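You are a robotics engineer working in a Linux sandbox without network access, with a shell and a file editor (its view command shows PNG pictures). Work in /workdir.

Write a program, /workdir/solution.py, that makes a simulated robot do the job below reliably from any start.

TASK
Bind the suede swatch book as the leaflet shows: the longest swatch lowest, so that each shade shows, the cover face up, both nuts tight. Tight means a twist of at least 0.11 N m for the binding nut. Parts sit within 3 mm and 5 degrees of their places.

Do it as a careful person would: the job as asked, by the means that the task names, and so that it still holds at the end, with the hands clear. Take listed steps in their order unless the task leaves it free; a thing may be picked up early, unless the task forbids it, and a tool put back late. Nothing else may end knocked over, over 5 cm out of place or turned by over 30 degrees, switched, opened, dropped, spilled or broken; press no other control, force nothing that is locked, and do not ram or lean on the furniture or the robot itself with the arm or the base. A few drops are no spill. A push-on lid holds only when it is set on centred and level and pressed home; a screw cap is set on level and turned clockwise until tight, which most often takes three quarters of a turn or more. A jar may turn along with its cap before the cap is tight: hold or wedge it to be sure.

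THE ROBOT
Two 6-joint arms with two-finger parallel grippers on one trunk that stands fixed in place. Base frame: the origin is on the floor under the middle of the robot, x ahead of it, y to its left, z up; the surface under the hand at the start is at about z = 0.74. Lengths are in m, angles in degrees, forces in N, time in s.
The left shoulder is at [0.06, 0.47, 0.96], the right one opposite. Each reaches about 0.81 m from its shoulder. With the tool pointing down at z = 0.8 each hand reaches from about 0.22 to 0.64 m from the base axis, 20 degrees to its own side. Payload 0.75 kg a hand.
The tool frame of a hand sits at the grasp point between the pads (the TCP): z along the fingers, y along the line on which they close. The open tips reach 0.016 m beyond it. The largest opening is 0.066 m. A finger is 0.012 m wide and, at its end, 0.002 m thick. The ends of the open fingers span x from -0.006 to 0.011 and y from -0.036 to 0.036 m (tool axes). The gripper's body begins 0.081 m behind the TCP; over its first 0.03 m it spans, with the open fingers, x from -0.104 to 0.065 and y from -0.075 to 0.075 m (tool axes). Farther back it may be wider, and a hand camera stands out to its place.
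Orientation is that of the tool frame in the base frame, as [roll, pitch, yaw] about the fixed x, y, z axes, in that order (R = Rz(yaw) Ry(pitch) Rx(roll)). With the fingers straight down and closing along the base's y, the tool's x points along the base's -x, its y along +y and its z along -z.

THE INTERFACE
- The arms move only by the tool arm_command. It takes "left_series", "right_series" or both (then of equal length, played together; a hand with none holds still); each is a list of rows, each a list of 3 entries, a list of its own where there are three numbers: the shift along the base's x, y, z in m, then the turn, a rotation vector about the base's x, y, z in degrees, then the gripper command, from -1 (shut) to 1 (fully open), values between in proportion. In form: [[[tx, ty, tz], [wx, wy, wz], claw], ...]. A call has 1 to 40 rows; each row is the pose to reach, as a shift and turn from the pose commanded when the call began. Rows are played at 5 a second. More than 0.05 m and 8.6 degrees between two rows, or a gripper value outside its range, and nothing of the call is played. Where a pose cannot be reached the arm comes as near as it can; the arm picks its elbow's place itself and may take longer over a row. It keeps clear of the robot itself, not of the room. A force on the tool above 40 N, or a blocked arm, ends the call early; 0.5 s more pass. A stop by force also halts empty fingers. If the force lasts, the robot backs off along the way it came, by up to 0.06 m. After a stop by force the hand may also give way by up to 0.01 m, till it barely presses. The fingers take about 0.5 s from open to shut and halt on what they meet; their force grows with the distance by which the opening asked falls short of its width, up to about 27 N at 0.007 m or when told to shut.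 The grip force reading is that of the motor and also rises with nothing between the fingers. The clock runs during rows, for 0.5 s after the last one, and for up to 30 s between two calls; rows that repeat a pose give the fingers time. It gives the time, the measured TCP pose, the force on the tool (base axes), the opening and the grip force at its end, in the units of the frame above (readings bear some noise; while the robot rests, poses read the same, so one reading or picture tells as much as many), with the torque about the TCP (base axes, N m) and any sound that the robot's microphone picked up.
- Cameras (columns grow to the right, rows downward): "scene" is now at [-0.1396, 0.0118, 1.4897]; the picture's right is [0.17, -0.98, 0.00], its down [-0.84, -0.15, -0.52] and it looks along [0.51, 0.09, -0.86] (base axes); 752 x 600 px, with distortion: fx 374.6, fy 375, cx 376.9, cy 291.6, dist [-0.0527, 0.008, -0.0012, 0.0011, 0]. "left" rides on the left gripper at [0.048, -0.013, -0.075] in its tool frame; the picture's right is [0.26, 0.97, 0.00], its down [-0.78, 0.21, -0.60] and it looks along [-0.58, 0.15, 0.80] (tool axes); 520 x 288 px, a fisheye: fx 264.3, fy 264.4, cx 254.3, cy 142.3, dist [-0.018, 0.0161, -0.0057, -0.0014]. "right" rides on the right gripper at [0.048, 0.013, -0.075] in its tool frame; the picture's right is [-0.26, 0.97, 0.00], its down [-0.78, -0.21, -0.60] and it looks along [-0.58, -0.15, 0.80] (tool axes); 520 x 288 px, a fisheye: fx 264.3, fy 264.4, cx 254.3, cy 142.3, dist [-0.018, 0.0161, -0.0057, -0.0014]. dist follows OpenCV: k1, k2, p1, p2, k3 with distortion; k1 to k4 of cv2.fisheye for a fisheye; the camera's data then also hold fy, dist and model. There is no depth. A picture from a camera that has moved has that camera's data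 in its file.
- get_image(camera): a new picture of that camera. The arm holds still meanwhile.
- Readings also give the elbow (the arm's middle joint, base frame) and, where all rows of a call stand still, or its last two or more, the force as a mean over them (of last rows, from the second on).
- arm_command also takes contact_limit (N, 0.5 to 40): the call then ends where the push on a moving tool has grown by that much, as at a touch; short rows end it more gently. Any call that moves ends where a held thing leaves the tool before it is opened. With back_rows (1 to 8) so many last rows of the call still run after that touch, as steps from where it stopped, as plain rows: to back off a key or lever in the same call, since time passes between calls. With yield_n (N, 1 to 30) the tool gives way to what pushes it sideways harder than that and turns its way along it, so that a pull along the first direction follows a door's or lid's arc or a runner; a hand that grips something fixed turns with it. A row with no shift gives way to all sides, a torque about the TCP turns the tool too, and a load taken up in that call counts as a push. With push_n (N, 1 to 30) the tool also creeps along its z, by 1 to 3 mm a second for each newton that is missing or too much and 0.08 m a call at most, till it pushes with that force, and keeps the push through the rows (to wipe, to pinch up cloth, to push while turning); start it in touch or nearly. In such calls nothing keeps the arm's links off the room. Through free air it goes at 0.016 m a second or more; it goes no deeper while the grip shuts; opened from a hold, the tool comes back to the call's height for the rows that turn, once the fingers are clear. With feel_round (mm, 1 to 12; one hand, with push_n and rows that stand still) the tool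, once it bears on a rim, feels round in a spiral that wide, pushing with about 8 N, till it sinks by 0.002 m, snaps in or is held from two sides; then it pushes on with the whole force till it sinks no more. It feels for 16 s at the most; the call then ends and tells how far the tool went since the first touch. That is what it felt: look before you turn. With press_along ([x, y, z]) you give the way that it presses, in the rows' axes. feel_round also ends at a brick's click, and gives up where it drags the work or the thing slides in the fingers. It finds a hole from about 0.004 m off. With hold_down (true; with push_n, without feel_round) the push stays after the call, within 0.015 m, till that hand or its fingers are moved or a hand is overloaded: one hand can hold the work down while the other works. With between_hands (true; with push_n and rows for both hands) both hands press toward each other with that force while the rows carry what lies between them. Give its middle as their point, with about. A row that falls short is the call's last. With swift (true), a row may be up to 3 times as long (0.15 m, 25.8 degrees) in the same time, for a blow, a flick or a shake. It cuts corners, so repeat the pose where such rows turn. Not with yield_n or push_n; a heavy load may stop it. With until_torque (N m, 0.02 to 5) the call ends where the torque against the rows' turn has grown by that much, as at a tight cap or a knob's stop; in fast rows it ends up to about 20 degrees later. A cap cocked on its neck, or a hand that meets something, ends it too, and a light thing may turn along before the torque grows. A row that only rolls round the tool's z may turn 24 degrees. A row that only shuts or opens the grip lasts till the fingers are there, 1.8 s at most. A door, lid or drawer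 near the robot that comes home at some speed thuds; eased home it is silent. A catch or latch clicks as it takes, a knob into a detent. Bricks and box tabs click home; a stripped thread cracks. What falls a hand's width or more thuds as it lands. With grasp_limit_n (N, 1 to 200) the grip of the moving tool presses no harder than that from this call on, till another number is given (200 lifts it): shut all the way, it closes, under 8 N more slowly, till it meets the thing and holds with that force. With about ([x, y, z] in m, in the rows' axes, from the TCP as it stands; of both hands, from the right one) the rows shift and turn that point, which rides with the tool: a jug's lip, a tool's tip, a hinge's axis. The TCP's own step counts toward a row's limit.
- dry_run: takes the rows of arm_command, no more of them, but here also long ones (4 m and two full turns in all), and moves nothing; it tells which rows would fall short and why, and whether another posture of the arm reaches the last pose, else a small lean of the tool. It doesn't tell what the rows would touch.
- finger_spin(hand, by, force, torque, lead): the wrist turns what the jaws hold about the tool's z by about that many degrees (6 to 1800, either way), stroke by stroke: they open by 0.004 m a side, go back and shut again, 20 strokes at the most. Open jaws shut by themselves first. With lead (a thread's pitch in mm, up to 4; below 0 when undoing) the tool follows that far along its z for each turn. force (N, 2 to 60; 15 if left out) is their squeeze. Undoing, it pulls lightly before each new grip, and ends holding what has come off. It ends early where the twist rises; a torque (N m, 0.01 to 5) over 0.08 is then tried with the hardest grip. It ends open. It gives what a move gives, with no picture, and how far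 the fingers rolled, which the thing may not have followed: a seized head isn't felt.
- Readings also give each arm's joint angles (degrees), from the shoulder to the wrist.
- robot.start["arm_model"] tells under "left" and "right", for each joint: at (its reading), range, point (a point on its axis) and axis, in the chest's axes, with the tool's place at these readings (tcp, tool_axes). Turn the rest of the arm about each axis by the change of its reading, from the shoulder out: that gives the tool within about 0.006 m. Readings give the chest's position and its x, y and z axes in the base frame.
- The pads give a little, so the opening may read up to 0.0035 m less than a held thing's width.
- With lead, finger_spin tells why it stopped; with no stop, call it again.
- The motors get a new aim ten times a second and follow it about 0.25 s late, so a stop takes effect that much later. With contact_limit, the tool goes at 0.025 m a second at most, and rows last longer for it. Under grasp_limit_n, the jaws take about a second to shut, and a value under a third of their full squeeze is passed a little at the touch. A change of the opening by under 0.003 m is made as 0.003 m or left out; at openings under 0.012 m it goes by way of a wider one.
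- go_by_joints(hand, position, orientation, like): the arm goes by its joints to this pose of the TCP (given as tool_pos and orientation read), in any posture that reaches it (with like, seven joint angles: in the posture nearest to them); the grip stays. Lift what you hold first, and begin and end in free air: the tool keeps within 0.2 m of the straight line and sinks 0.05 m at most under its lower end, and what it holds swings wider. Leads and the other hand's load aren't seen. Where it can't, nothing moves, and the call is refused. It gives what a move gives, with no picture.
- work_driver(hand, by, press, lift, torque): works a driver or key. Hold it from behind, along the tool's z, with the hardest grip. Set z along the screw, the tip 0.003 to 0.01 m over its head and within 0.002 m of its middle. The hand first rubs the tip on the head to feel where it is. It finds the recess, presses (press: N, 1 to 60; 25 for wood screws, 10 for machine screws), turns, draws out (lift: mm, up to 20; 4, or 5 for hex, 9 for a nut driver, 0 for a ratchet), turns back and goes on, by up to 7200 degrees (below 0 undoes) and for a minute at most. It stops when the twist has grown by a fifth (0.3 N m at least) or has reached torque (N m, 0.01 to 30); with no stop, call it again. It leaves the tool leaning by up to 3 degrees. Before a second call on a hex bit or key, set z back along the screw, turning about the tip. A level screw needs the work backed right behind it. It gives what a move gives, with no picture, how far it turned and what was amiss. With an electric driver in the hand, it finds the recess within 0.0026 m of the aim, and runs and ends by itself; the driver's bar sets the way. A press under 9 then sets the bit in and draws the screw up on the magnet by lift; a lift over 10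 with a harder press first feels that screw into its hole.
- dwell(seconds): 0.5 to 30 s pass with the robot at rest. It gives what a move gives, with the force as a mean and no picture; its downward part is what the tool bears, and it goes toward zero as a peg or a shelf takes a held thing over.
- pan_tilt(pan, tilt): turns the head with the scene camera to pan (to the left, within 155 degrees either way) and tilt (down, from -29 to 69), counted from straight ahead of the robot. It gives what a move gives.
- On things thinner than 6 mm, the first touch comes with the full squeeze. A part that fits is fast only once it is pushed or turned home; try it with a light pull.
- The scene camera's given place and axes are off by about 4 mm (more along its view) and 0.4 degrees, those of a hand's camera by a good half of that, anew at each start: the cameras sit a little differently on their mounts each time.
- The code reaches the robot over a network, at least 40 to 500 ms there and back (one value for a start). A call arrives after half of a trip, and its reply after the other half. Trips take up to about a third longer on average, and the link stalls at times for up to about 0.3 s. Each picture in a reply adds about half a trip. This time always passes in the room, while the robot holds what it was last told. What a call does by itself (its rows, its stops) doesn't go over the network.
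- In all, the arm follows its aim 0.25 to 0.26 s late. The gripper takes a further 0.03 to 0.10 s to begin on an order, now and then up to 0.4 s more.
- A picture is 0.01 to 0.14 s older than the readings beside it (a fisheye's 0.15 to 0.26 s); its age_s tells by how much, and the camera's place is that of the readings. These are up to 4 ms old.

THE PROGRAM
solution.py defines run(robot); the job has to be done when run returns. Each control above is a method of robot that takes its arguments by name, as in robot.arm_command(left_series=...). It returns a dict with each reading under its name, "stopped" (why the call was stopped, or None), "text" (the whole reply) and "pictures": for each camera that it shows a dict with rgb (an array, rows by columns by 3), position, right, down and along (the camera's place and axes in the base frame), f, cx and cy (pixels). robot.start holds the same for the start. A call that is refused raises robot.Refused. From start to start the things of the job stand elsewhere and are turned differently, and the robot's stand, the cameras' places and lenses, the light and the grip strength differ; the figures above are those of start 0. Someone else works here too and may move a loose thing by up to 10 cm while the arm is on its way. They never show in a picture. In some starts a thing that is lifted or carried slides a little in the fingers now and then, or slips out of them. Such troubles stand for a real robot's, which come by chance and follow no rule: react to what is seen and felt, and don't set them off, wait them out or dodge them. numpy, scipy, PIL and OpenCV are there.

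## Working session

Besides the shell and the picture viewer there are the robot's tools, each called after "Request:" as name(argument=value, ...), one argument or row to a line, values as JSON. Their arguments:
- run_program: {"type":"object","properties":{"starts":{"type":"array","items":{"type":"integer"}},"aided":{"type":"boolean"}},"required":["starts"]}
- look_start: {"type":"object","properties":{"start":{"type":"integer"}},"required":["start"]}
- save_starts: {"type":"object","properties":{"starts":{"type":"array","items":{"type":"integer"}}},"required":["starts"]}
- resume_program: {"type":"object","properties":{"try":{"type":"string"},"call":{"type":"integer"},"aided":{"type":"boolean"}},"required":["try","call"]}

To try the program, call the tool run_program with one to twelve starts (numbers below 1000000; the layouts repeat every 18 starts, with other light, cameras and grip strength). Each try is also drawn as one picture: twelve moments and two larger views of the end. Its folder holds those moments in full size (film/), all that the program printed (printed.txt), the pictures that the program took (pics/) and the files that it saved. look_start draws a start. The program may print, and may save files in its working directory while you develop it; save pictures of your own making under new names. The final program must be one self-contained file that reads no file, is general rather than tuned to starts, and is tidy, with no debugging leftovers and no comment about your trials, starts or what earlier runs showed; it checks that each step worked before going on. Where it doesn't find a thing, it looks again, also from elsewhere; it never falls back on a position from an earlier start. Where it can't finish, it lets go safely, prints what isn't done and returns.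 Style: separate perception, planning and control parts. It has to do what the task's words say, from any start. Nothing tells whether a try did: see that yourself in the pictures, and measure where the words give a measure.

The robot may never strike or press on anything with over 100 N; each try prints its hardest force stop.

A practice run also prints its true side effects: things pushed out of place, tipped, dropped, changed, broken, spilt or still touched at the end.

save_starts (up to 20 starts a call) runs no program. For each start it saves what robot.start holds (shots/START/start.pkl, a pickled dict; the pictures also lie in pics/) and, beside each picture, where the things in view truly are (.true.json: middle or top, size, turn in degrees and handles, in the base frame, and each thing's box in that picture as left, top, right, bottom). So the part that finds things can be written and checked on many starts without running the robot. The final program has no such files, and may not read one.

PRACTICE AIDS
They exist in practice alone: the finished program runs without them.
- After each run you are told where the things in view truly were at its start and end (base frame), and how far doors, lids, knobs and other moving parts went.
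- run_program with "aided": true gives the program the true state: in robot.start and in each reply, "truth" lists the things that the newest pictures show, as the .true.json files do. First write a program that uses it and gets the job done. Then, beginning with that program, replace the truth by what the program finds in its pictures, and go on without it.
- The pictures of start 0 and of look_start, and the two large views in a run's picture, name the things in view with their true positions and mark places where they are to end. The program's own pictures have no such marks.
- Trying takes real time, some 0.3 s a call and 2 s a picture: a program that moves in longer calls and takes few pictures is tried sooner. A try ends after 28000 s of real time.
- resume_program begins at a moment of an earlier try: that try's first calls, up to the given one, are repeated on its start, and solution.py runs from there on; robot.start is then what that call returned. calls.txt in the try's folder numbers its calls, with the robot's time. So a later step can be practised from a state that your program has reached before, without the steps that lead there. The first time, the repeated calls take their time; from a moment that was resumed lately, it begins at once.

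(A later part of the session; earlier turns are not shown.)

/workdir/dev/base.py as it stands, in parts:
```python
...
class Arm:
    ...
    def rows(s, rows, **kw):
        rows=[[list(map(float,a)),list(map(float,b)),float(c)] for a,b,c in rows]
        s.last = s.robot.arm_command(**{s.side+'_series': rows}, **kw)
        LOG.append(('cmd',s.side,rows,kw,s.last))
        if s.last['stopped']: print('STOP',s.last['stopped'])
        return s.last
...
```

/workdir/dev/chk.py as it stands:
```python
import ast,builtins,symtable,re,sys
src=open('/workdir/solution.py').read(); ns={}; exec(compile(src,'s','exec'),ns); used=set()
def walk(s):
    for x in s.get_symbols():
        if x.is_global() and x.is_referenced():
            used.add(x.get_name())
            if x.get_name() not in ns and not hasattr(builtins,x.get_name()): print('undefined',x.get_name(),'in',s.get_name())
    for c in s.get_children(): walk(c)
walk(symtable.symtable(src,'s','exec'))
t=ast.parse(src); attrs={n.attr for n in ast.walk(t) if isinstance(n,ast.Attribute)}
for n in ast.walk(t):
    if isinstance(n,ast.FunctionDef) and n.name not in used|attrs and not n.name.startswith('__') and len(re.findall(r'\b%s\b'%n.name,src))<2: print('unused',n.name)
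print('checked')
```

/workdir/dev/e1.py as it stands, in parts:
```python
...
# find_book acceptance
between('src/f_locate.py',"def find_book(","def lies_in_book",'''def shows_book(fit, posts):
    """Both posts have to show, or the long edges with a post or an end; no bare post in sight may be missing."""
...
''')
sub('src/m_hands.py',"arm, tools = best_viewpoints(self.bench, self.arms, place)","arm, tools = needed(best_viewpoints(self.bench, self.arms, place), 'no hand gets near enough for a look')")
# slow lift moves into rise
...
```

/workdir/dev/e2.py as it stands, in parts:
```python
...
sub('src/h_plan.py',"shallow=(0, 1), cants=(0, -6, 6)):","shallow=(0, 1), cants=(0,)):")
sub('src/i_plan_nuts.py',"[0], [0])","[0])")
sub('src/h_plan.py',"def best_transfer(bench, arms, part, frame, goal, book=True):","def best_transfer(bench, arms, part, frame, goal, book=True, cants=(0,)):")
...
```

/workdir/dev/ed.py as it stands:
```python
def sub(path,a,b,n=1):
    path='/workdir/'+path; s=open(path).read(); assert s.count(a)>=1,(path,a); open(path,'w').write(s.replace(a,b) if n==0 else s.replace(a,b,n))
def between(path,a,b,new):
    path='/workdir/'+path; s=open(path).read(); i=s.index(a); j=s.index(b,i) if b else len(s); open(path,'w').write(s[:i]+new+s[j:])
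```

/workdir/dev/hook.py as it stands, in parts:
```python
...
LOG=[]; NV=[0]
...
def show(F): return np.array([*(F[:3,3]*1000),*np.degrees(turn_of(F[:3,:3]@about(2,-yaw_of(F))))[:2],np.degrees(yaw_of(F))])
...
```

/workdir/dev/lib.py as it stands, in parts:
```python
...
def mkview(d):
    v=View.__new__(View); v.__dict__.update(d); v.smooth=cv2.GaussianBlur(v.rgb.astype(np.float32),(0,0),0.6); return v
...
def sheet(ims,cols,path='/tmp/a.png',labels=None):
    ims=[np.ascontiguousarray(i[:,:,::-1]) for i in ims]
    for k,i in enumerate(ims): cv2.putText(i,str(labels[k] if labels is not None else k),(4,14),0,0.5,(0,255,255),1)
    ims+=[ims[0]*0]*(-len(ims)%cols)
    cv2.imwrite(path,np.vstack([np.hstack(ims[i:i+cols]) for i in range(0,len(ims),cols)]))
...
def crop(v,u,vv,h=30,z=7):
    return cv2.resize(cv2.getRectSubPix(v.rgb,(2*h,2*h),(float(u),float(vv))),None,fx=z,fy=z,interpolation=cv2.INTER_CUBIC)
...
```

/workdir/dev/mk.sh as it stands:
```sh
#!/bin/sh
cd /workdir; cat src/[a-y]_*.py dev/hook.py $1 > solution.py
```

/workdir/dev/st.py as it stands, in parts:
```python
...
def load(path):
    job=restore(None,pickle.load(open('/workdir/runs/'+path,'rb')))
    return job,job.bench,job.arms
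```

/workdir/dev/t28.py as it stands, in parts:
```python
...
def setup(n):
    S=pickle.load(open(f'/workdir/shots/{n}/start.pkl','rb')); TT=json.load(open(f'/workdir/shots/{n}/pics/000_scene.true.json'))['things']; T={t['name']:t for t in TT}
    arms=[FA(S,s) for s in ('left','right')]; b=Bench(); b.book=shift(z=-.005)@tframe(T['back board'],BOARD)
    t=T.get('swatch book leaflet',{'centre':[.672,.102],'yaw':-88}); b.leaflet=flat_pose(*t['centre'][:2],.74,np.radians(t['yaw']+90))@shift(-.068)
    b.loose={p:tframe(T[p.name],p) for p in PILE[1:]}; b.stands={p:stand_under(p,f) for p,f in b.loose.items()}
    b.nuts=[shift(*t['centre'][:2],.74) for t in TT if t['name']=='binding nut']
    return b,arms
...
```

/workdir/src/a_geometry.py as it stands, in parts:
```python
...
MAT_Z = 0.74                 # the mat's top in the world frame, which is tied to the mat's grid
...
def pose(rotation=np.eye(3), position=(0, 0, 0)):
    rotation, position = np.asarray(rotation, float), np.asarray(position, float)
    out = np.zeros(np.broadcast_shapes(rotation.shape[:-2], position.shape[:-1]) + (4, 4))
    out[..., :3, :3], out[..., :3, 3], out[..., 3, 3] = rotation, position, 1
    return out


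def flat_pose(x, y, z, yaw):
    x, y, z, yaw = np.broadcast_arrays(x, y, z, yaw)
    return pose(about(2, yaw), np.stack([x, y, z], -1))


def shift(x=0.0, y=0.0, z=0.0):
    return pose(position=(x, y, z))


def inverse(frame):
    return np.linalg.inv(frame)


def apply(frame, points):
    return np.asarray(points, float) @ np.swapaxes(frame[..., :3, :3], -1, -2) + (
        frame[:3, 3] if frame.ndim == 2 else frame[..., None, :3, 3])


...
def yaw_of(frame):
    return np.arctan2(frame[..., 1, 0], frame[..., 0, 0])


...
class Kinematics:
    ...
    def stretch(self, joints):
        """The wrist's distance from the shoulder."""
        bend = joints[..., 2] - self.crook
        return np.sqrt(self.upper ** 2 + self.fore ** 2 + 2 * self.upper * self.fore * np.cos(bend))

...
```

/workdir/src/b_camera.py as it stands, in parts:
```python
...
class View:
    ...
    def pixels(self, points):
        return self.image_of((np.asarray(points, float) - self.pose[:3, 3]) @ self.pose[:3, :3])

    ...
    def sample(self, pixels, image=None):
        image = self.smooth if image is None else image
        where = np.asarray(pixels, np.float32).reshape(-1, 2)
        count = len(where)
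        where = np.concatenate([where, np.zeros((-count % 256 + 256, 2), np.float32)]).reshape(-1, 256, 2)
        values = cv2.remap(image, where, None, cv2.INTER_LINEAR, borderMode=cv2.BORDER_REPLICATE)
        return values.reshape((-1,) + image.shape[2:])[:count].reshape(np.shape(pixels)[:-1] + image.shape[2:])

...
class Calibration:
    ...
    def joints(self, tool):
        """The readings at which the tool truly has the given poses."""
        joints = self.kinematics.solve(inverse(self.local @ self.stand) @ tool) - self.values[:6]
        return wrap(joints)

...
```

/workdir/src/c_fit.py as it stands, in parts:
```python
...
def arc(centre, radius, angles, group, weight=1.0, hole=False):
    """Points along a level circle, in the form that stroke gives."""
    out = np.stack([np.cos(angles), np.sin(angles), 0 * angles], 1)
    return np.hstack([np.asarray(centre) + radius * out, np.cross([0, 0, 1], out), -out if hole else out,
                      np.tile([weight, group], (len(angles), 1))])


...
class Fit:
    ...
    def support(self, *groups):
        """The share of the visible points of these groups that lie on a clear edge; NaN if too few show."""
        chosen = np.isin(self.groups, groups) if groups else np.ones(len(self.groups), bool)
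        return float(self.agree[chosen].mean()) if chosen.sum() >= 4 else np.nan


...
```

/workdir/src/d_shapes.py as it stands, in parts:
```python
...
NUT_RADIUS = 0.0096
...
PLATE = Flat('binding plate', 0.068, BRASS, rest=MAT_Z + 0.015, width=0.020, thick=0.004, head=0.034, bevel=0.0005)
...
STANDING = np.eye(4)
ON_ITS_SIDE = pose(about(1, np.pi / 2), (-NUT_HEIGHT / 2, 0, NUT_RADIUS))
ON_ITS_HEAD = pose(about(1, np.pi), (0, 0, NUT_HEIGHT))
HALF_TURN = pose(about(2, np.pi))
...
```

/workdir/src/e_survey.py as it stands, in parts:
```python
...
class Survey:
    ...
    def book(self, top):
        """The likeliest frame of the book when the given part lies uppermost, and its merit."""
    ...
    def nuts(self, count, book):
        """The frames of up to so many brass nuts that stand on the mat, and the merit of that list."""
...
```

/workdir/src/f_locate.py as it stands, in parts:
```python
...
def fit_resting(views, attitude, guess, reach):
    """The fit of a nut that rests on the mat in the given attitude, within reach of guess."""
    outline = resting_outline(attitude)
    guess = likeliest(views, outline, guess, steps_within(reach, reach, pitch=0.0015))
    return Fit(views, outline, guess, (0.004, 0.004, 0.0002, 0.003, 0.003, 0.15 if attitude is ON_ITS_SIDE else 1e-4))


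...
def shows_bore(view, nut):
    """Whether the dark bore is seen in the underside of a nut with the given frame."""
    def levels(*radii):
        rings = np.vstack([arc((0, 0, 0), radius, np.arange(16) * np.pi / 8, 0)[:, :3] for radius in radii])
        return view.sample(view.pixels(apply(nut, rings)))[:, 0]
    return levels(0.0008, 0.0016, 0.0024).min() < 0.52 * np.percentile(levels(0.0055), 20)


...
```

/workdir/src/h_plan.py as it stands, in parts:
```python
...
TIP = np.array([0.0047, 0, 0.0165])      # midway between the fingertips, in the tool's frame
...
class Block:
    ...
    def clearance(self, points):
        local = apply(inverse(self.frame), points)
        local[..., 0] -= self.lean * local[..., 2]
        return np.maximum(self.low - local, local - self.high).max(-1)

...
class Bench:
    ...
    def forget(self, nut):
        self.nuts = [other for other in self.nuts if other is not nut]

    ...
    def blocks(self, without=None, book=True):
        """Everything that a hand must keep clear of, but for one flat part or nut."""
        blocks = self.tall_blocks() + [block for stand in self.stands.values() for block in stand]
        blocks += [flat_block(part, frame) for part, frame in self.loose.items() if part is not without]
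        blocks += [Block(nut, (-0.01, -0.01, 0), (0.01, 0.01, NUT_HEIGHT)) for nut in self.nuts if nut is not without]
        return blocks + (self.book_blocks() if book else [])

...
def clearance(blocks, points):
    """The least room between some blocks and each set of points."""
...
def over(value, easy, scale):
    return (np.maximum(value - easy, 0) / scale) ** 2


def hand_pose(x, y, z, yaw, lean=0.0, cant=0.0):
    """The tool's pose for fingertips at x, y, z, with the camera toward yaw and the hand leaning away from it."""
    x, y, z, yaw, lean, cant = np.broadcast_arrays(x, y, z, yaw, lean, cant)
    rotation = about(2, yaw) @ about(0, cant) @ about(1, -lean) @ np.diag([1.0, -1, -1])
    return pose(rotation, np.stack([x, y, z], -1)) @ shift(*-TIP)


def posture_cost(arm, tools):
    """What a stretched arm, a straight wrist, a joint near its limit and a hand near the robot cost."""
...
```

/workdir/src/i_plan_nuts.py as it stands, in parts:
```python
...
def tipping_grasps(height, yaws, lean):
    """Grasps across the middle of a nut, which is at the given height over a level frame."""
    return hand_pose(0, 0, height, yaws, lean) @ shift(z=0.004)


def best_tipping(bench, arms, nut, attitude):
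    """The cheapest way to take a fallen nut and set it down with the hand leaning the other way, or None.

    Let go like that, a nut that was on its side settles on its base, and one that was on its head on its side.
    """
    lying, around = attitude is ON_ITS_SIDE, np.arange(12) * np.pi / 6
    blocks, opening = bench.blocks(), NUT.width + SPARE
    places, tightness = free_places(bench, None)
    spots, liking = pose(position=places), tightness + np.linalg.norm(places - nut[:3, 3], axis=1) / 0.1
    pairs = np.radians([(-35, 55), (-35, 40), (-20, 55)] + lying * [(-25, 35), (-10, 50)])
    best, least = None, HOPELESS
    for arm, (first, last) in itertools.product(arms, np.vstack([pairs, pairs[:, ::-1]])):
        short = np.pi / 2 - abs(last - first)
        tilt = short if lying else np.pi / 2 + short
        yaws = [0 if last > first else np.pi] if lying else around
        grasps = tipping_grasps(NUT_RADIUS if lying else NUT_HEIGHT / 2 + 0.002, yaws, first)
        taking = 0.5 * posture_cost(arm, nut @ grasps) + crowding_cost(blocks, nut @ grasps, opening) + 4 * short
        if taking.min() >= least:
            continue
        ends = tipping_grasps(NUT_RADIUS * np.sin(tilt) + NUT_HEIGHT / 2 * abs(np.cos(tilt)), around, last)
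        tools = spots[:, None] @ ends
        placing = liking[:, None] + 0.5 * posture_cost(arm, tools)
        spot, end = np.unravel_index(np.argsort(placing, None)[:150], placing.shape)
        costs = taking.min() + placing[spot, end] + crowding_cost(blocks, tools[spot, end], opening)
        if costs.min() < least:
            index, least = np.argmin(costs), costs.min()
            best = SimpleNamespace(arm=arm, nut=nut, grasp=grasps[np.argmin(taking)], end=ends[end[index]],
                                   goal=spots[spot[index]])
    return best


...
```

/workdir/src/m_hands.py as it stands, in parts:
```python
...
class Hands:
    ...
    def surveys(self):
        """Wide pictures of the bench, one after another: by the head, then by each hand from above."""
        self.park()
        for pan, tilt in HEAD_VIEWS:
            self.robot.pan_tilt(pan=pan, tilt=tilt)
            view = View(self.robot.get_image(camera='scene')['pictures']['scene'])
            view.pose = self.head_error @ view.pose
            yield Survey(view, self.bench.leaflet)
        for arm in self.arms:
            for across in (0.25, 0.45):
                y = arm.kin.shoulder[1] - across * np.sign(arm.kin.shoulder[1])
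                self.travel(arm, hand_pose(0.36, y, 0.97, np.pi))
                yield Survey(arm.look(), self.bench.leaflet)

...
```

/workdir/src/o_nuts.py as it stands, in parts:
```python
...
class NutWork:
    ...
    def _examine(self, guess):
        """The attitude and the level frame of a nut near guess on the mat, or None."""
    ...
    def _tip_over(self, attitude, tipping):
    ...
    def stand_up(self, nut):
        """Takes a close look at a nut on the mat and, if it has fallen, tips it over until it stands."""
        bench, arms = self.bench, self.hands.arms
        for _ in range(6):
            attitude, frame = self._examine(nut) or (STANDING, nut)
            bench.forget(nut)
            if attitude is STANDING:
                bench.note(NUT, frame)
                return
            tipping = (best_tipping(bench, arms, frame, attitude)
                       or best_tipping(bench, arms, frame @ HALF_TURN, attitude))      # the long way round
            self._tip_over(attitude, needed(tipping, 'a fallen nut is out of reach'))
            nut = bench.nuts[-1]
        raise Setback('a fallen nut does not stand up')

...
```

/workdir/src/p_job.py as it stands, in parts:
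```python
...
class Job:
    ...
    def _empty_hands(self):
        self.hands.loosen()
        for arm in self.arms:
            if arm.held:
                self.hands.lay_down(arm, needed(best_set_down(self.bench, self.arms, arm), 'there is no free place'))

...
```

```bash
cd /workdir/dev && cat > t72.py <<'EOF'
from lib import *
def ratio(view,nut):
    eye=apply(inverse(nut),view.pose[:3,3]); facing=np.degrees(np.arccos(-eye[2]/np.linalg.norm(eye)))
    def lev(r): return view.sample(view.pixels(apply(nut,arc((0,0,0),r,np.arange(16)*np.pi/8,0)[:,:3])))[:,0]
    inner=np.concatenate([lev(r) for r in (0.0008,0.0016,0.0024)]); outer=lev(0.0055)
    return inner.min()/np.percentile(outer,20),facing
ims=[];labs=[];rows=[]
for s in (210,211,212,213,214,215,217,219):
    L=pickle.load(open('/workdir/runs/062_start%d/log.pkl'%s,'rb'))
    V={e[2].get('n'):e[2] for e in L if e[0]=='view'}; k=0
    for e in L:
        if e[0]=='ex' and e[4] and e[4][0]!='side':
            _,n0,n1,guess,(name,f),truth=e; vs=[mkview(V[n]) for n in (n0,n0+1)]
            t=min(truth,key=lambda t:np.linalg.norm(np.array(t[0][:2])/1000-f[:2,3])) if truth else None
            up=fit_resting(vs,STANDING,guess,0.02); head=fit_resting(vs,ON_ITS_HEAD,guess,0.02)
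            r=[ratio(v,f@ON_ITS_HEAD) for v in vs]; tilt=t[1] if t else None
            rows.append((tilt if tilt is not None else 180,min(x[0] for x in r),up.support()-head.support(),s,name,r))
            if (name=='up')!=(tilt==0) and tilt is not None:
                for v in vs: u=v.pixels((f@shift(z=.012))[None,:3,3])[0]; ims.append(crop(v,u[0],u[1],24,5)); labs.append('%d %s'%(s,name))
for tilt in (0,180):
    R=[r for r in rows if r[0]==tilt]; print(tilt,len(R)); print(' ratio',np.sort([r[1] for r in R])); print(' up-head',np.sort([r[2] for r in R]))
for r in rows:
    if r[0]==180 and r[1]>.4: print(r)
print('angles',np.percentile([x[1] for r in rows for x in r[5]],[0,10,50,90,100]))
sheet(ims,4,'/tmp/a.png',labs)
EOF
python t72.py; for s in 210 213; do grep -n -B12 -A2 "left the tool" ../runs/062_start$s/trace.txt | cut -c1-170 | head -60; done
```

```text
0 41
 ratio [ 0.74  0.75  0.75  0.76  0.76  0.76  0.78  0.80  0.80  0.80  0.81  0.82  0.83  0.85  0.87  0.87  0.89  0.90  0.92  0.93  0.93  0.97  0.97  0.98  0.99  1.02  1.02  1.02  1.03  1.03  1.07  1.07  1.09  1.09  1.10  1.10
  1.12  1.12  1.13  1.17  1.25]
 up-head [ 0.05  0.06  0.06  0.08  0.09  0.10  0.10  0.10  0.10  0.10  0.11  0.11  0.11  0.12  0.12  0.12  0.13  0.13  0.13  0.14  0.14  0.15  0.15  0.15  0.16  0.16  0.16  0.17  0.18  0.18  0.18  0.19  0.19  0.19  0.19  0.19
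  0.21  0.22  0.22  0.22  0.27]
180 26
 ratio [ 0.15  0.16  0.16  0.18  0.18  0.20  0.20  0.20  0.21  0.22  0.23  0.23  0.24  0.25  0.25  0.25  0.25  0.27  0.27  0.35  0.39  0.49  0.55  0.56  1.08  1.09]
 up-head [-0.28 -0.27 -0.26 -0.25 -0.24 -0.24 -0.24 -0.21 -0.21 -0.20 -0.20 -0.20 -0.19 -0.17 -0.16 -0.16 -0.14 -0.13 -0.13 -0.12 -0.11 -0.10 -0.09 -0.08  0.17  0.17]
(180, np.float32(1.0765659), 0.1650278257752169, 211, 'up', [(np.float32(1.0765659), np.float64(14.636921491709126)), (np.float32(1.421121), np.float64(13.261797666110064))])
(180, np.float32(1.0900985), 0.17358265527547456, 211, 'up', [(np.float32(1.0900985), np.float64(14.2957755536788)), (np.float32(1.4706299), np.float64(13.00103815972818))])
(180, np.float32(0.5480059), -0.1614535967266303, 212, 'up', [(np.float32(0.5480059), np.float64(14.692283744135718)), (np.float32(0.84175366), np.float64(14.414797000772314))])
(180, np.float32(0.55822647), -0.1912295081124017, 213, 'up', [(np.float32(0.59649694), np.float64(13.651569530779378)), (np.float32(0.55822647), np.float64(13.272301477966117))])
(180, np.float32(0.48538777), -0.16248797529573022, 217, 'head', [(np.float32(0.6240167), np.float64(13.187089657122181)), (np.float32(0.48538777), np.float64(14.089618938178939))])
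angles [ 11.48  12.85  14.09  31.30  32.89]
18-  find_nut v20  [ 0.0  0.2 -0.0 -0.0  0.0 -0.0] 0.77 0.82 nan nan nan nan
19-  find_nut v21  [ 0.0 -0.0 -0.1 -0.0  0.0 -0.0] 0.70 0.70 nan nan nan nan
20-    glide z8.9 [-0.9 -0.6  0.0 -0.0 -0.1 -0.1] F [-2.5  2.5  2.0]
21-    glide z3.9 [-0.6 -0.7  0.5 -0.0 -0.1 -0.1] F [-2.1  3.0  2.0]
22-    glide z-0.1 [-0.8 -0.2 -0.3  0.1 -0.0 -0.0] F [-2.8  2.9  2.8]
23-  find_nut v22  [-0.1 -0.5  0.0  0.0  0.0  0.0] 0.74 0.70 nan nan nan nan
24-  survey v23 back 0.80 nuts 0.98 brown 0.77 red 0.70 orange 0.72 beige 0.84 green 0.80 blue 0.84 grey 0.89 front 0.82 binding 0.92
25-stock book [431.1 106.8  83.5] brown [ 470.2 -136.5  759.2  -85.1] red [380.7 403.8 759.2 -99.4] orange [ 321.6 -150.9  759.2  -85.3] beige [531.2 379.3 759.2 -99.5] g
26-    glide z8.9 [-0.8 -0.4 -0.2 -0.2 -0.1 -0.0] F [-2.7  2.7  2.8]
27-    glide z3.9 [ 1.2 -0.7  0.9 -0.4 -0.8  0.0] F [-0.8  1.6  3.1]
28-    glide z-0.1 [ 1.1 -0.5  0.8 -0.3 -0.8  0.0] F [-1.3  1.7  3.1]
29-lay_down left t=262 stretch 0.484
30:  SETBACK the left arm did not finish its move: stopped in row 8 (left hand): the held thing left the tool; the commanded pose is now the measured one
31: ! lay_down Setback('the left arm did not finish its move: stopped in row 8 (left hand): the held thing left the tool; the commanded pose is now the measured one')
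32-  survey v28 back 0.82 nuts 0.97 brown 0.75 red 0.71 orange 0.72 beige 0.84 green 0.81 blue 0.85 grey 0.87 front 0.82 binding 0.93
33-stock book [431.1 106.8  83.5] brown [ 470.2 -136.5  759.2  -85.1] red [380.7 403.8 759.2 -99.4] orange [ 321.6 -150.9  759.2  -85.3] beige [531.2 379.3 759.2 -99.5] g
34-    glide z9.0 [-0.7  0.2 -0.6 -0.7  0.7  0.1] F [-4.0  2.5  2.0]
35-    glide z4.0 [-0.4  0.2  0.1 -0.8  0.5 -0.0] F [-2.9  2.2  2.3]
36-    glide z-0.0 [-0.3  1.4 -1.0 -0.5  0.5  0.0] F [-4.5  3.9  2.4]
37-lay_down left t=322 stretch 0.497
38:  SETBACK the left arm did not finish its move: stopped in row 9 (left hand): the held thing left the tool; the commanded pose is now the measured one
39: ! lay_down Setback('the left arm did not finish its move: stopped in row 9 (left hand): the held thing left the tool; the commanded pose is now the measured one')
40-  survey v34 back 0.82 nuts 0.89 brown 0.76 red 0.71 orange 0.74 beige 0.84 green 0.80 blue 0.85 grey 0.87 front 0.81 binding 0.92
41-stock book [431.1 106.8  83.5] brown [ 470.2 -136.5  759.2  -85.1] red [380.7 403.8 759.2 -99.4] orange [ 321.6 -150.9  759.2  -85.3] beige [531.2 379.3 759.2 -99.5] g
46-    glide z8.8 [-0.5 -0.1 -1.0  0.0 -0.0  0.1] F [-4.5  2.9  2.3]
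47-    glide z3.8 [-0.8  0.2 -0.4  0.1  0.1  0.1] F [-5.8  4.2  2.6]
48-    glide z-0.2 [-0.6  0.3 -0.6  0.1  0.1  0.1] F [-5.6  3.9  2.0]
49-  find_nut v38  [ 0.1 -0.9  0.0 -0.0  0.0 -0.0] 0.86 0.64 nan nan nan nan
50-  survey v39 back 0.70 nuts 0.80 brown 0.57 red 0.56 orange 0.53 beige 0.76 green 0.78 blue 0.75 grey 0.78 front 0.76 binding 0.92
51-  survey v40 brown 0.66 red 0.67 orange 0.56
52-  survey v41 orange 0.61
53-stock book [330.4  98.7  -1.3] brown [ 472.6 -129.4  759.2 -102.8] red [395.1 359.8 759.2 -74.7] orange [ 327.5  -97.4  759.2 -102.7] beige [541.1 399.1 759.2 -74.5] g
54-    glide z9.0 [ 0.8 -0.5 -0.7  0.3 -0.2  0.2] F [-6.7  2.9  2.8]
55-    glide z4.0 [ 0.2  0.4 -1.7  0.4 -0.1  0.1] F [-4.9  2.5  3.3]
56-    glide z0.0 [ 2.3 -1.0  0.2  0.0 -0.7  0.1] F [-0.9  0.4  2.6]
57-lay_down left t=392 stretch 0.492
58:  SETBACK the left arm did not finish its move: stopped in row 5 (left hand): the held thing left the tool; the commanded pose is now the measured one
59: ! lay_down Setback('the left arm did not finish its move: stopped in row 5 (left hand): the held thing left the tool; the commanded pose is now the measured one')
60-  survey v46 back 0.68 nuts 0.82 brown 0.67 red 0.61 orange 0.53 beige 0.72 green 0.79 blue 0.75 grey 0.77 front 0.76 binding 0.91
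61-  survey v47 orange 0.55
```

View /tmp/a.png

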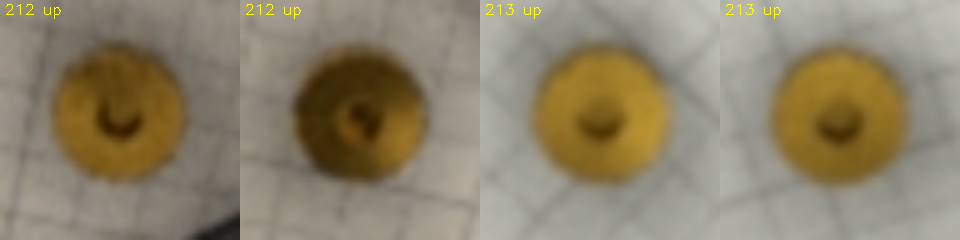

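```bash
cd /workdir && for s in 210 213; do grep -n -B6 -A1 "left the tool" runs/062_start$s/calls.txt | cut -c1-230; echo; done; head -5 runs/062_start213/calls.txt | cut -c1-300; grep -n "def way_between" -A18 src/h_plan.py; grep -c "left the tool" runs/059_start*/trace.txt runs/062*/trace.txt
```

```text
1 0.2 s get_image
2 0.7 s get_image
3 2.9 s go_by_joints
4 4.9 s go_by_joints
5 6.4 s pan_tilt
343:def way_between(arm, start, end, winding, pull_in, rise, count=41):
344-    """Tool poses along which the wrist swings round the shoulder while the hand keeps its lean."""
345-    s = np.linspace(0, 1, count)
346-    bulge = np.sin(np.pi * s)
347-    headings = [np.arctan2(tool[1, 1], tool[0, 1]) for tool in (start, end)]
348-    leans = [about(2, -heading) @ tool[:3, :3] for heading, tool in zip(headings, (start, end))]
349-    sweep = wrap(headings[1] - headings[0]) + 2 * np.pi * winding
350-    easing = Rotation.from_rotvec(s[:, None] * turn_of(leans[1] @ leans[0].T)).as_matrix()
351-    rotations = about(2, headings[0] + s * sweep) @ easing @ leans[0]
352-    first, last = (complex(*(tool[:3, 3] - arm.kin.hand * tool[:3, 2] - arm.kin.shoulder)[:2]) for tool in (start, end))
353-    wrist = ((abs(first) + s * (abs(last) - abs(first)) - pull_in * bulge)
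354-             * np.exp(1j * (np.angle(first) + s * np.angle(last / first))))
355-    places = np.stack([wrist.real, wrist.imag, 0 * s], 1) + arm.kin.shoulder + arm.kin.hand * rotations[:, :, 2]
356-    places[:, 2] = start[2, 3] + s * (end[2, 3] - start[2, 3]) + rise * bulge
357-    return pose(rotations, places)
358-
359-
360-def best_way(bench, arm, end):
361-    """Joints along a way through free air to the given tool pose, or None."""
runs/059_start200/trace.txt:0
runs/059_start201/trace.txt:0
runs/059_start202/trace.txt:5
runs/059_start203/trace.txt:0
runs/059_start204/trace.txt:0
runs/059_start205/trace.txt:0
runs/059_start206/trace.txt:0
runs/059_start207/trace.txt:0
runs/059_start208/trace.txt:3
runs/059_start209/trace.txt:5
runs/062_start210/trace.txt:4
runs/062_start211/trace.txt:0
runs/062_start212/trace.txt:0
runs/062_start213/trace.txt:2
runs/062_start214/trace.txt:0
runs/062_start215/trace.txt:0
runs/062_start217/trace.txt:0
runs/062_start219/trace.txt:0
```

```bash
cd /workdir/dev && cat > t73.py <<'EOF'
from lib import *
ims=[];labs=[]
for s,ns in ((210,(24,25,26,27,29,30,31,32,33)),(213,(42,44,45))):
    L=pickle.load(open('/workdir/runs/062_start%d/log.pkl'%s,'rb'))
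    V={e[2].get('n'):e for e in L if e[0]=='view'}
    for n in ns:
        e=V[n]; v=mkview(e[2]); T=e[3]
        print(s,n,e[1],'tip',apply(T,TIP)*1000,'lean %.0f yaw %.0f'%(np.degrees(np.arcsin(T[2,0])),np.degrees(yaw_of(T))),'w %.1f t %.0f'%(e[4]*1000,e[5]))
        ims.append(v.rgb.copy()); labs.append('%d %d'%(s,n))
    for e in L:
        if e[0]=='ex': print(e[1],e[2],e[4] and e[4][0])
sheet(ims,3,'/tmp/a.png',labs)
EOF
python t73.py
```

```text
210 24 right tip [ 277.89   20.06  835.26] lean 20 yaw 120 w 65.9 t 225
210 25 right tip [332.49 -13.15 836.18] lean 20 yaw -0 w 65.9 t 236
210 26 left tip [ 323.52   31.08  818.47] lean -35 yaw 60 w 34.7 t 250
210 27 left tip [296.32 -10.62 762.69] lean -35 yaw 60 w 34.7 t 254
210 29 left tip [ 388.32   63.23  835.84] lean 20 yaw -0 w 65.9 t 287
210 30 left tip [ 336.69   32.51  837.81] lean 20 yaw -120 w 65.9 t 298
210 31 left tip [ 383.59  144.51  813.92] lean 0 yaw 69 w 65.9 t 306
210 32 left tip [ 380.31   90.32  826.32] lean -25 yaw 43 w 34.7 t 311
210 33 left tip [ 354.27   65.38  763.37] lean -25 yaw 46 w 34.7 t 314
16 18 up
18 20 up
24 26 head
29 32 side
35 37 up
37 39 up
48 50 up
50 52 None
213 42 left tip [ 440.04  234.11  837.06] lean 20 yaw 30 w 65.9 t 365
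213 44 left tip [ 451.23  244.06  819.33] lean -35 yaw 30 w 34.7 t 379
213 45 left tip [ 410.41  215.10  764.83] lean -35 yaw 30 w 34.7 t 383
19 21 up
21 23 up
29 31 up
31 33 up
42 44 head
49 51 up
51 53 up
59 61 head
64 67 side
70 72 up
72 74 head
77 80 side
83 85 up
```

View /tmp/a.png

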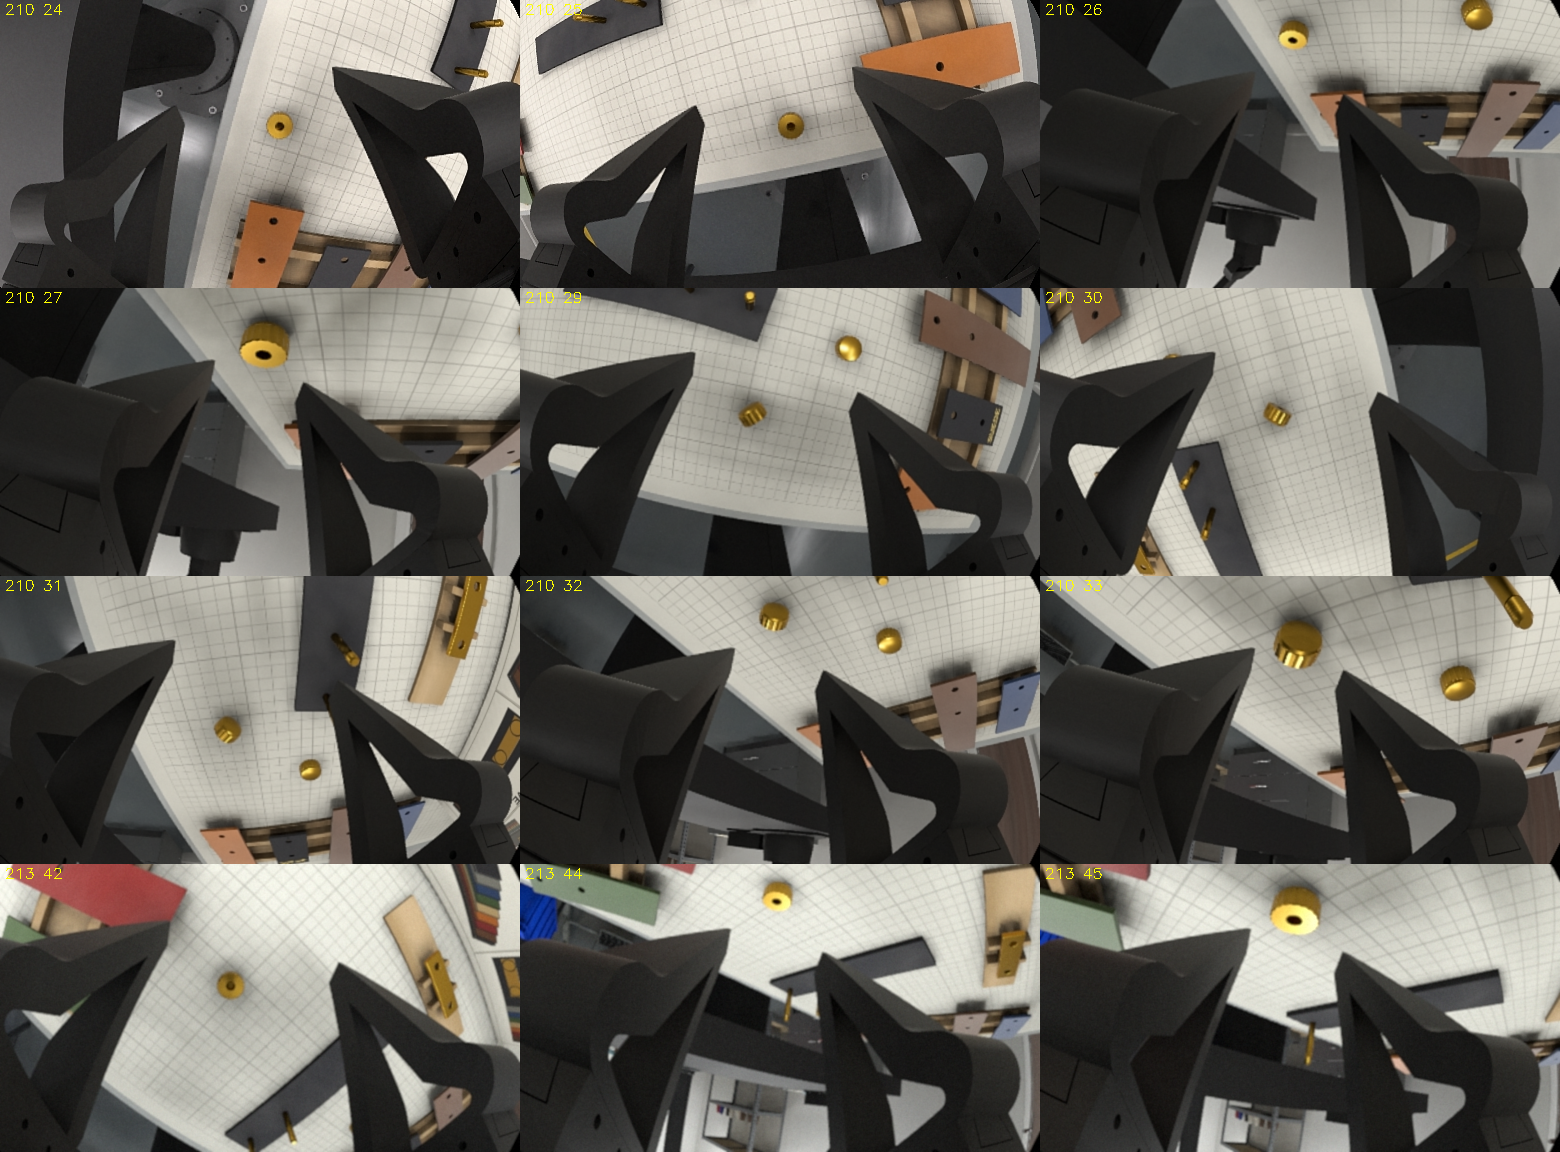

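```bash
cd /workdir/dev && cat > /tmp/e3.py <<'EOF'
import sys; sys.path.insert(0,'/workdir/dev')
from ed import *
sub('src/f_locate.py','< 0.52 * np.percentile','< 0.63 * np.percentile')
sub('src/i_plan_nuts.py','''    spots, liking = pose(position=places), tightness + np.linalg.norm(places - nut[:3, 3], axis=1) / 0.1
''','''    spots = pose(position=places)
    liking = tightness + np.linalg.norm(places - nut[:3, 3], axis=1) / 0.1 + over(-places[:, 0], -0.35, 0.025)
''')
sub('src/i_plan_nuts.py','''        placing = liking[:, None] + 0.5 * posture_cost(arm, tools)
''','''        placing = liking[:, None] + 0.5 * posture_cost(arm, tools)
        if not lying:        # it has to be taken once more, the same way
            placing += 0.5 * posture_cost(arm, spots[:, None] @ tipping_grasps(NUT_RADIUS, around, first))
''')
sub('src/o_nuts.py','''        """Takes a close look at a nut on the mat and, if it has fallen, tips it over until it stands."""
        bench, arms = self.bench, self.hands.arms
        for _ in range(6):
            attitude, frame = self._examine(nut) or (STANDING, nut)
            bench.forget(nut)
            if attitude is STANDING:
''','''        """Looks closely at a nut on the mat: one that has fallen is stood up, one that isn't there is forgotten."""
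        bench, arms = self.bench, self.hands.arms
        for _ in range(6):
            found = self._examine(nut)
            bench.forget(nut)
            if found is None:
                return
            attitude, frame = found
            if attitude is STANDING:
''')
EOF
python /tmp/e3.py; cat > t74.py <<'EOF'
from t28 import *
for n in (0,5,13):
    b,arms=setup(n)
    for a in arms:
        print(n,a.side,a.kin.shoulder,*['%.2f/%.2f: %.3f'%(ac,z,a.kin.stretch(a.calibration.joints(hand_pose(0.36,a.kin.shoulder[1]-ac*np.sign(a.kin.shoulder[1]),z,np.pi)))) for ac,z in ((.25,.97),(.45,.97),(.47,.97),(.42,.95),(.4,.95))])
rng=np.random.default_rng(1); tot=[]
for n in range(18):
    b,arms=setup(n); b.nuts=b.nuts[1:]; out='%2d'%n
    if n%2==0: b.loose={}; b.top=PLATE
    for k in range(3):
        while True:
            p=np.array([rng.uniform(.3,.56),rng.uniform(-.05,.3),MAT_Z])
            if clearance(b.blocks(),p[None,None]+[0,0,.003])[0]>.015: break
        nut,att=flat_pose(*p,rng.random()*2*np.pi),(ON_ITS_HEAD,ON_ITS_SIDE)[k%2]; seq=''
        for _ in range(6):
            t=best_tipping(b,arms,nut,att) or best_tipping(b,arms,nut@HALF_TURN,att)
            if t is None: seq+='-'; break
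            axis=(t.goal@t.end@inverse(t.grasp)@inverse(t.nut)@nut@att)[:3,2]
            if axis[2]>.7: seq+='U'; break
            att=ON_ITS_HEAD if axis[2]<-.7 else ON_ITS_SIDE; seq+='h' if att is ON_ITS_HEAD else 's'
            nut=t.goal@flat_pose(0,0,0,np.arctan2(axis[1],axis[0]))
        out+=' | (%d,%d) %s'%(*p[:2]*1000,seq)
    print(out,flush=True)
EOF
time python t74.py; sed -n '/^def best_tipping/,/^def best_set_down/p' ../src/i_plan_nuts.py
```

```text
0 left [ 0.06  0.47  0.96] 0.25/0.97: 0.455 0.45/0.97: 0.589 0.47/0.97: 0.604 0.42/0.95: 0.558 0.40/0.95: 0.544
0 right [ 0.06 -0.47  0.96] 0.25/0.97: 0.454 0.45/0.97: 0.589 0.47/0.97: 0.604 0.42/0.95: 0.558 0.40/0.95: 0.544
5 left [ 0.06  0.47  0.96] 0.25/0.97: 0.454 0.45/0.97: 0.589 0.47/0.97: 0.604 0.42/0.95: 0.558 0.40/0.95: 0.543
5 right [ 0.06 -0.47  0.96] 0.25/0.97: 0.454 0.45/0.97: 0.589 0.47/0.97: 0.604 0.42/0.95: 0.558 0.40/0.95: 0.543
13 left [ 0.06  0.47  0.96] 0.25/0.97: 0.455 0.45/0.97: 0.589 0.47/0.97: 0.604 0.42/0.95: 0.558 0.40/0.95: 0.544
13 right [ 0.06 -0.47  0.96] 0.25/0.97: 0.455 0.45/0.97: 0.589 0.47/0.97: 0.604 0.42/0.95: 0.558 0.40/0.95: 0.544
 0 | (442,-40) sU | (417,-3) U | (352,41) sU
 1 | (372,119) sU | (310,135) U | (316,174) sU
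 2 | (454,41) sU | (432,128) U | (338,236) sU
 3 | (422,45) sU | (467,201) U | (550,2) sU
 4 | (453,-41) sU | (530,181) - | (397,60) sU
 5 | (301,41) sU | (398,203) U | (412,253) sU
 6 | (441,18) sU | (319,40) U | (481,-4) sU
 7 | (409,182) sU | (452,243) U | (395,-11) sU
 8 | (381,151) sU | (501,226) U | (455,271) sU
 9 | (430,-23) sU | (355,-3) U | (404,53) sU
10 | (332,206) sU | (518,86) hsU | (402,279) sU
11 | (399,83) sU | (304,122) U | (415,23) sU
12 | (304,56) sU | (368,247) U | (394,216) sU
13 | (416,80) sU | (446,85) U | (490,160) sU
14 | (503,37) sU | (501,135) U | (308,15) sU
15 | (448,5) sU | (337,201) U | (345,17) sU
16 | (417,285) sU | (519,278) U | (330,76) sU
17 | (455,41) sU | (374,-15) U | (308,100) sU
def best_tipping(bench, arms, nut, attitude):
    """The cheapest way to take a fallen nut and set it down with the hand leaning the other way, or None.

    Let go like that, a nut that was on its side settles on its base, and one that was on its head on its side.
    """
    lying, around = attitude is ON_ITS_SIDE, np.arange(12) * np.pi / 6
    blocks, opening = bench.blocks(), NUT.width + SPARE
    places, tightness = free_places(bench, None)
    spots = pose(position=places)
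    liking = tightness + np.linalg.norm(places - nut[:3, 3], axis=1) / 0.1 + over(-places[:, 0], -0.35, 0.025)
    pairs = np.radians([(-35, 55), (-35, 40), (-20, 55)] + lying * [(-25, 35), (-10, 50)])
    best, least = None, HOPELESS
    for arm, (first, last) in itertools.product(arms, np.vstack([pairs, pairs[:, ::-1]])):
        short = np.pi / 2 - abs(last - first)
        tilt = short if lying else np.pi / 2 + short
        yaws = [0 if last > first else np.pi] if lying else around
        grasps = tipping_grasps(NUT_RADIUS if lying else NUT_HEIGHT / 2 + 0.002, yaws, first)
        taking = 0.5 * posture_cost(arm, nut @ grasps) + crowding_cost(blocks, nut @ grasps, opening) + 4 * short
        if taking.min() >= least:
            continue
        ends = tipping_grasps(NUT_RADIUS * np.sin(tilt) + NUT_HEIGHT / 2 * abs(np.cos(tilt)), around, last)
        tools = spots[:, None] @ ends
        placing = liking[:, None] + 0.5 * posture_cost(arm, tools)
        if not lying:        # it has to be taken once more, the same way
            placing += 0.5 * posture_cost(arm, spots[:, None] @ tipping_grasps(NUT_RADIUS, around, first))
        spot, end = np.unravel_index(np.argsort(placing, None)[:150], placing.shape)
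        costs = taking.min() + placing[spot, end] + crowding_cost(blocks, tools[spot, end], opening)
        if costs.min() < least:
            index, least = np.argmin(costs), costs.min()
            best = SimpleNamespace(arm=arm, nut=nut, grasp=grasps[np.argmin(taking)], end=ends[end[index]],
                                   goal=spots[spot[index]])
    return best


def best_set_down(bench, arms, arm):
real	0m20.225s
user	0m20.366s
sys	0m0.048s
```

```bash
cd /workdir && python - <<'EOF'
import sys; sys.path.insert(0,'/workdir/dev')
from ed import *
sub('src/m_hands.py','for across in (0.25, 0.45):','for across in (0.25, 0.42):')
sub('src/m_hands.py','hand_pose(0.36, y, 0.97, np.pi)','hand_pose(0.36, y, 0.96, np.pi)')
EOF
cat > dev/x20.py <<'EOF'
def nut_truth(reply): return [(np.round(np.array(t['centre'])*1000).astype(int).tolist(),t.get('tilt')) for t in reply.get('truth') or [] if t['name']=='binding nut']
NAME=lambda a:'up' if a is STANDING else 'side' if a is ON_ITS_SIDE else 'head'
_ex=NutWork._examine
def _examine(self,guess):
    n=NV[0]; r=_ex(self,guess); LOG.append(('ex',n,NV[0],guess,r and (NAME(r[0]),r[1]),nut_truth(self.hands.working.reply)))
    print('   examine',r and (NAME(r[0]),show(r[1])[[0,1,5]]),nut_truth(self.hands.working.reply)); return r
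NutWork._examine=_examine
_p2=Job._persist
def persist2(self,step,*a):
    if step.__name__=='_fasten' and a==(0,):
        b,N=self.bench,self.nuts; rng=np.random.default_rng(int(b.book[0,3]*1e5))
        try:
            nut=b.nuts[rng.integers(len(b.nuts))]; att,f=N._examine(nut); b.forget(nut)
            N._tip_over(ON_ITS_HEAD,best_tipping(b,self.arms,f,ON_ITS_HEAD))
            if rng.random()<.5:
                nut=b.nuts[-1]; att,f=N._examine(nut); b.forget(nut)
                N._tip_over(att,best_tipping(b,self.arms,f@HALF_TURN,att))
        except Exception as e: print('upsetting went wrong',repr(e)); self._empty_hands()
        print('-- upset')
    return _p2(self,step,*a)
Job._persist=persist2
EOF
dev/mk.sh dev/x20.py && python dev/chk.py; awk 'length>120' src/*.py
```

```text
unused sg
unused restore
checked
```

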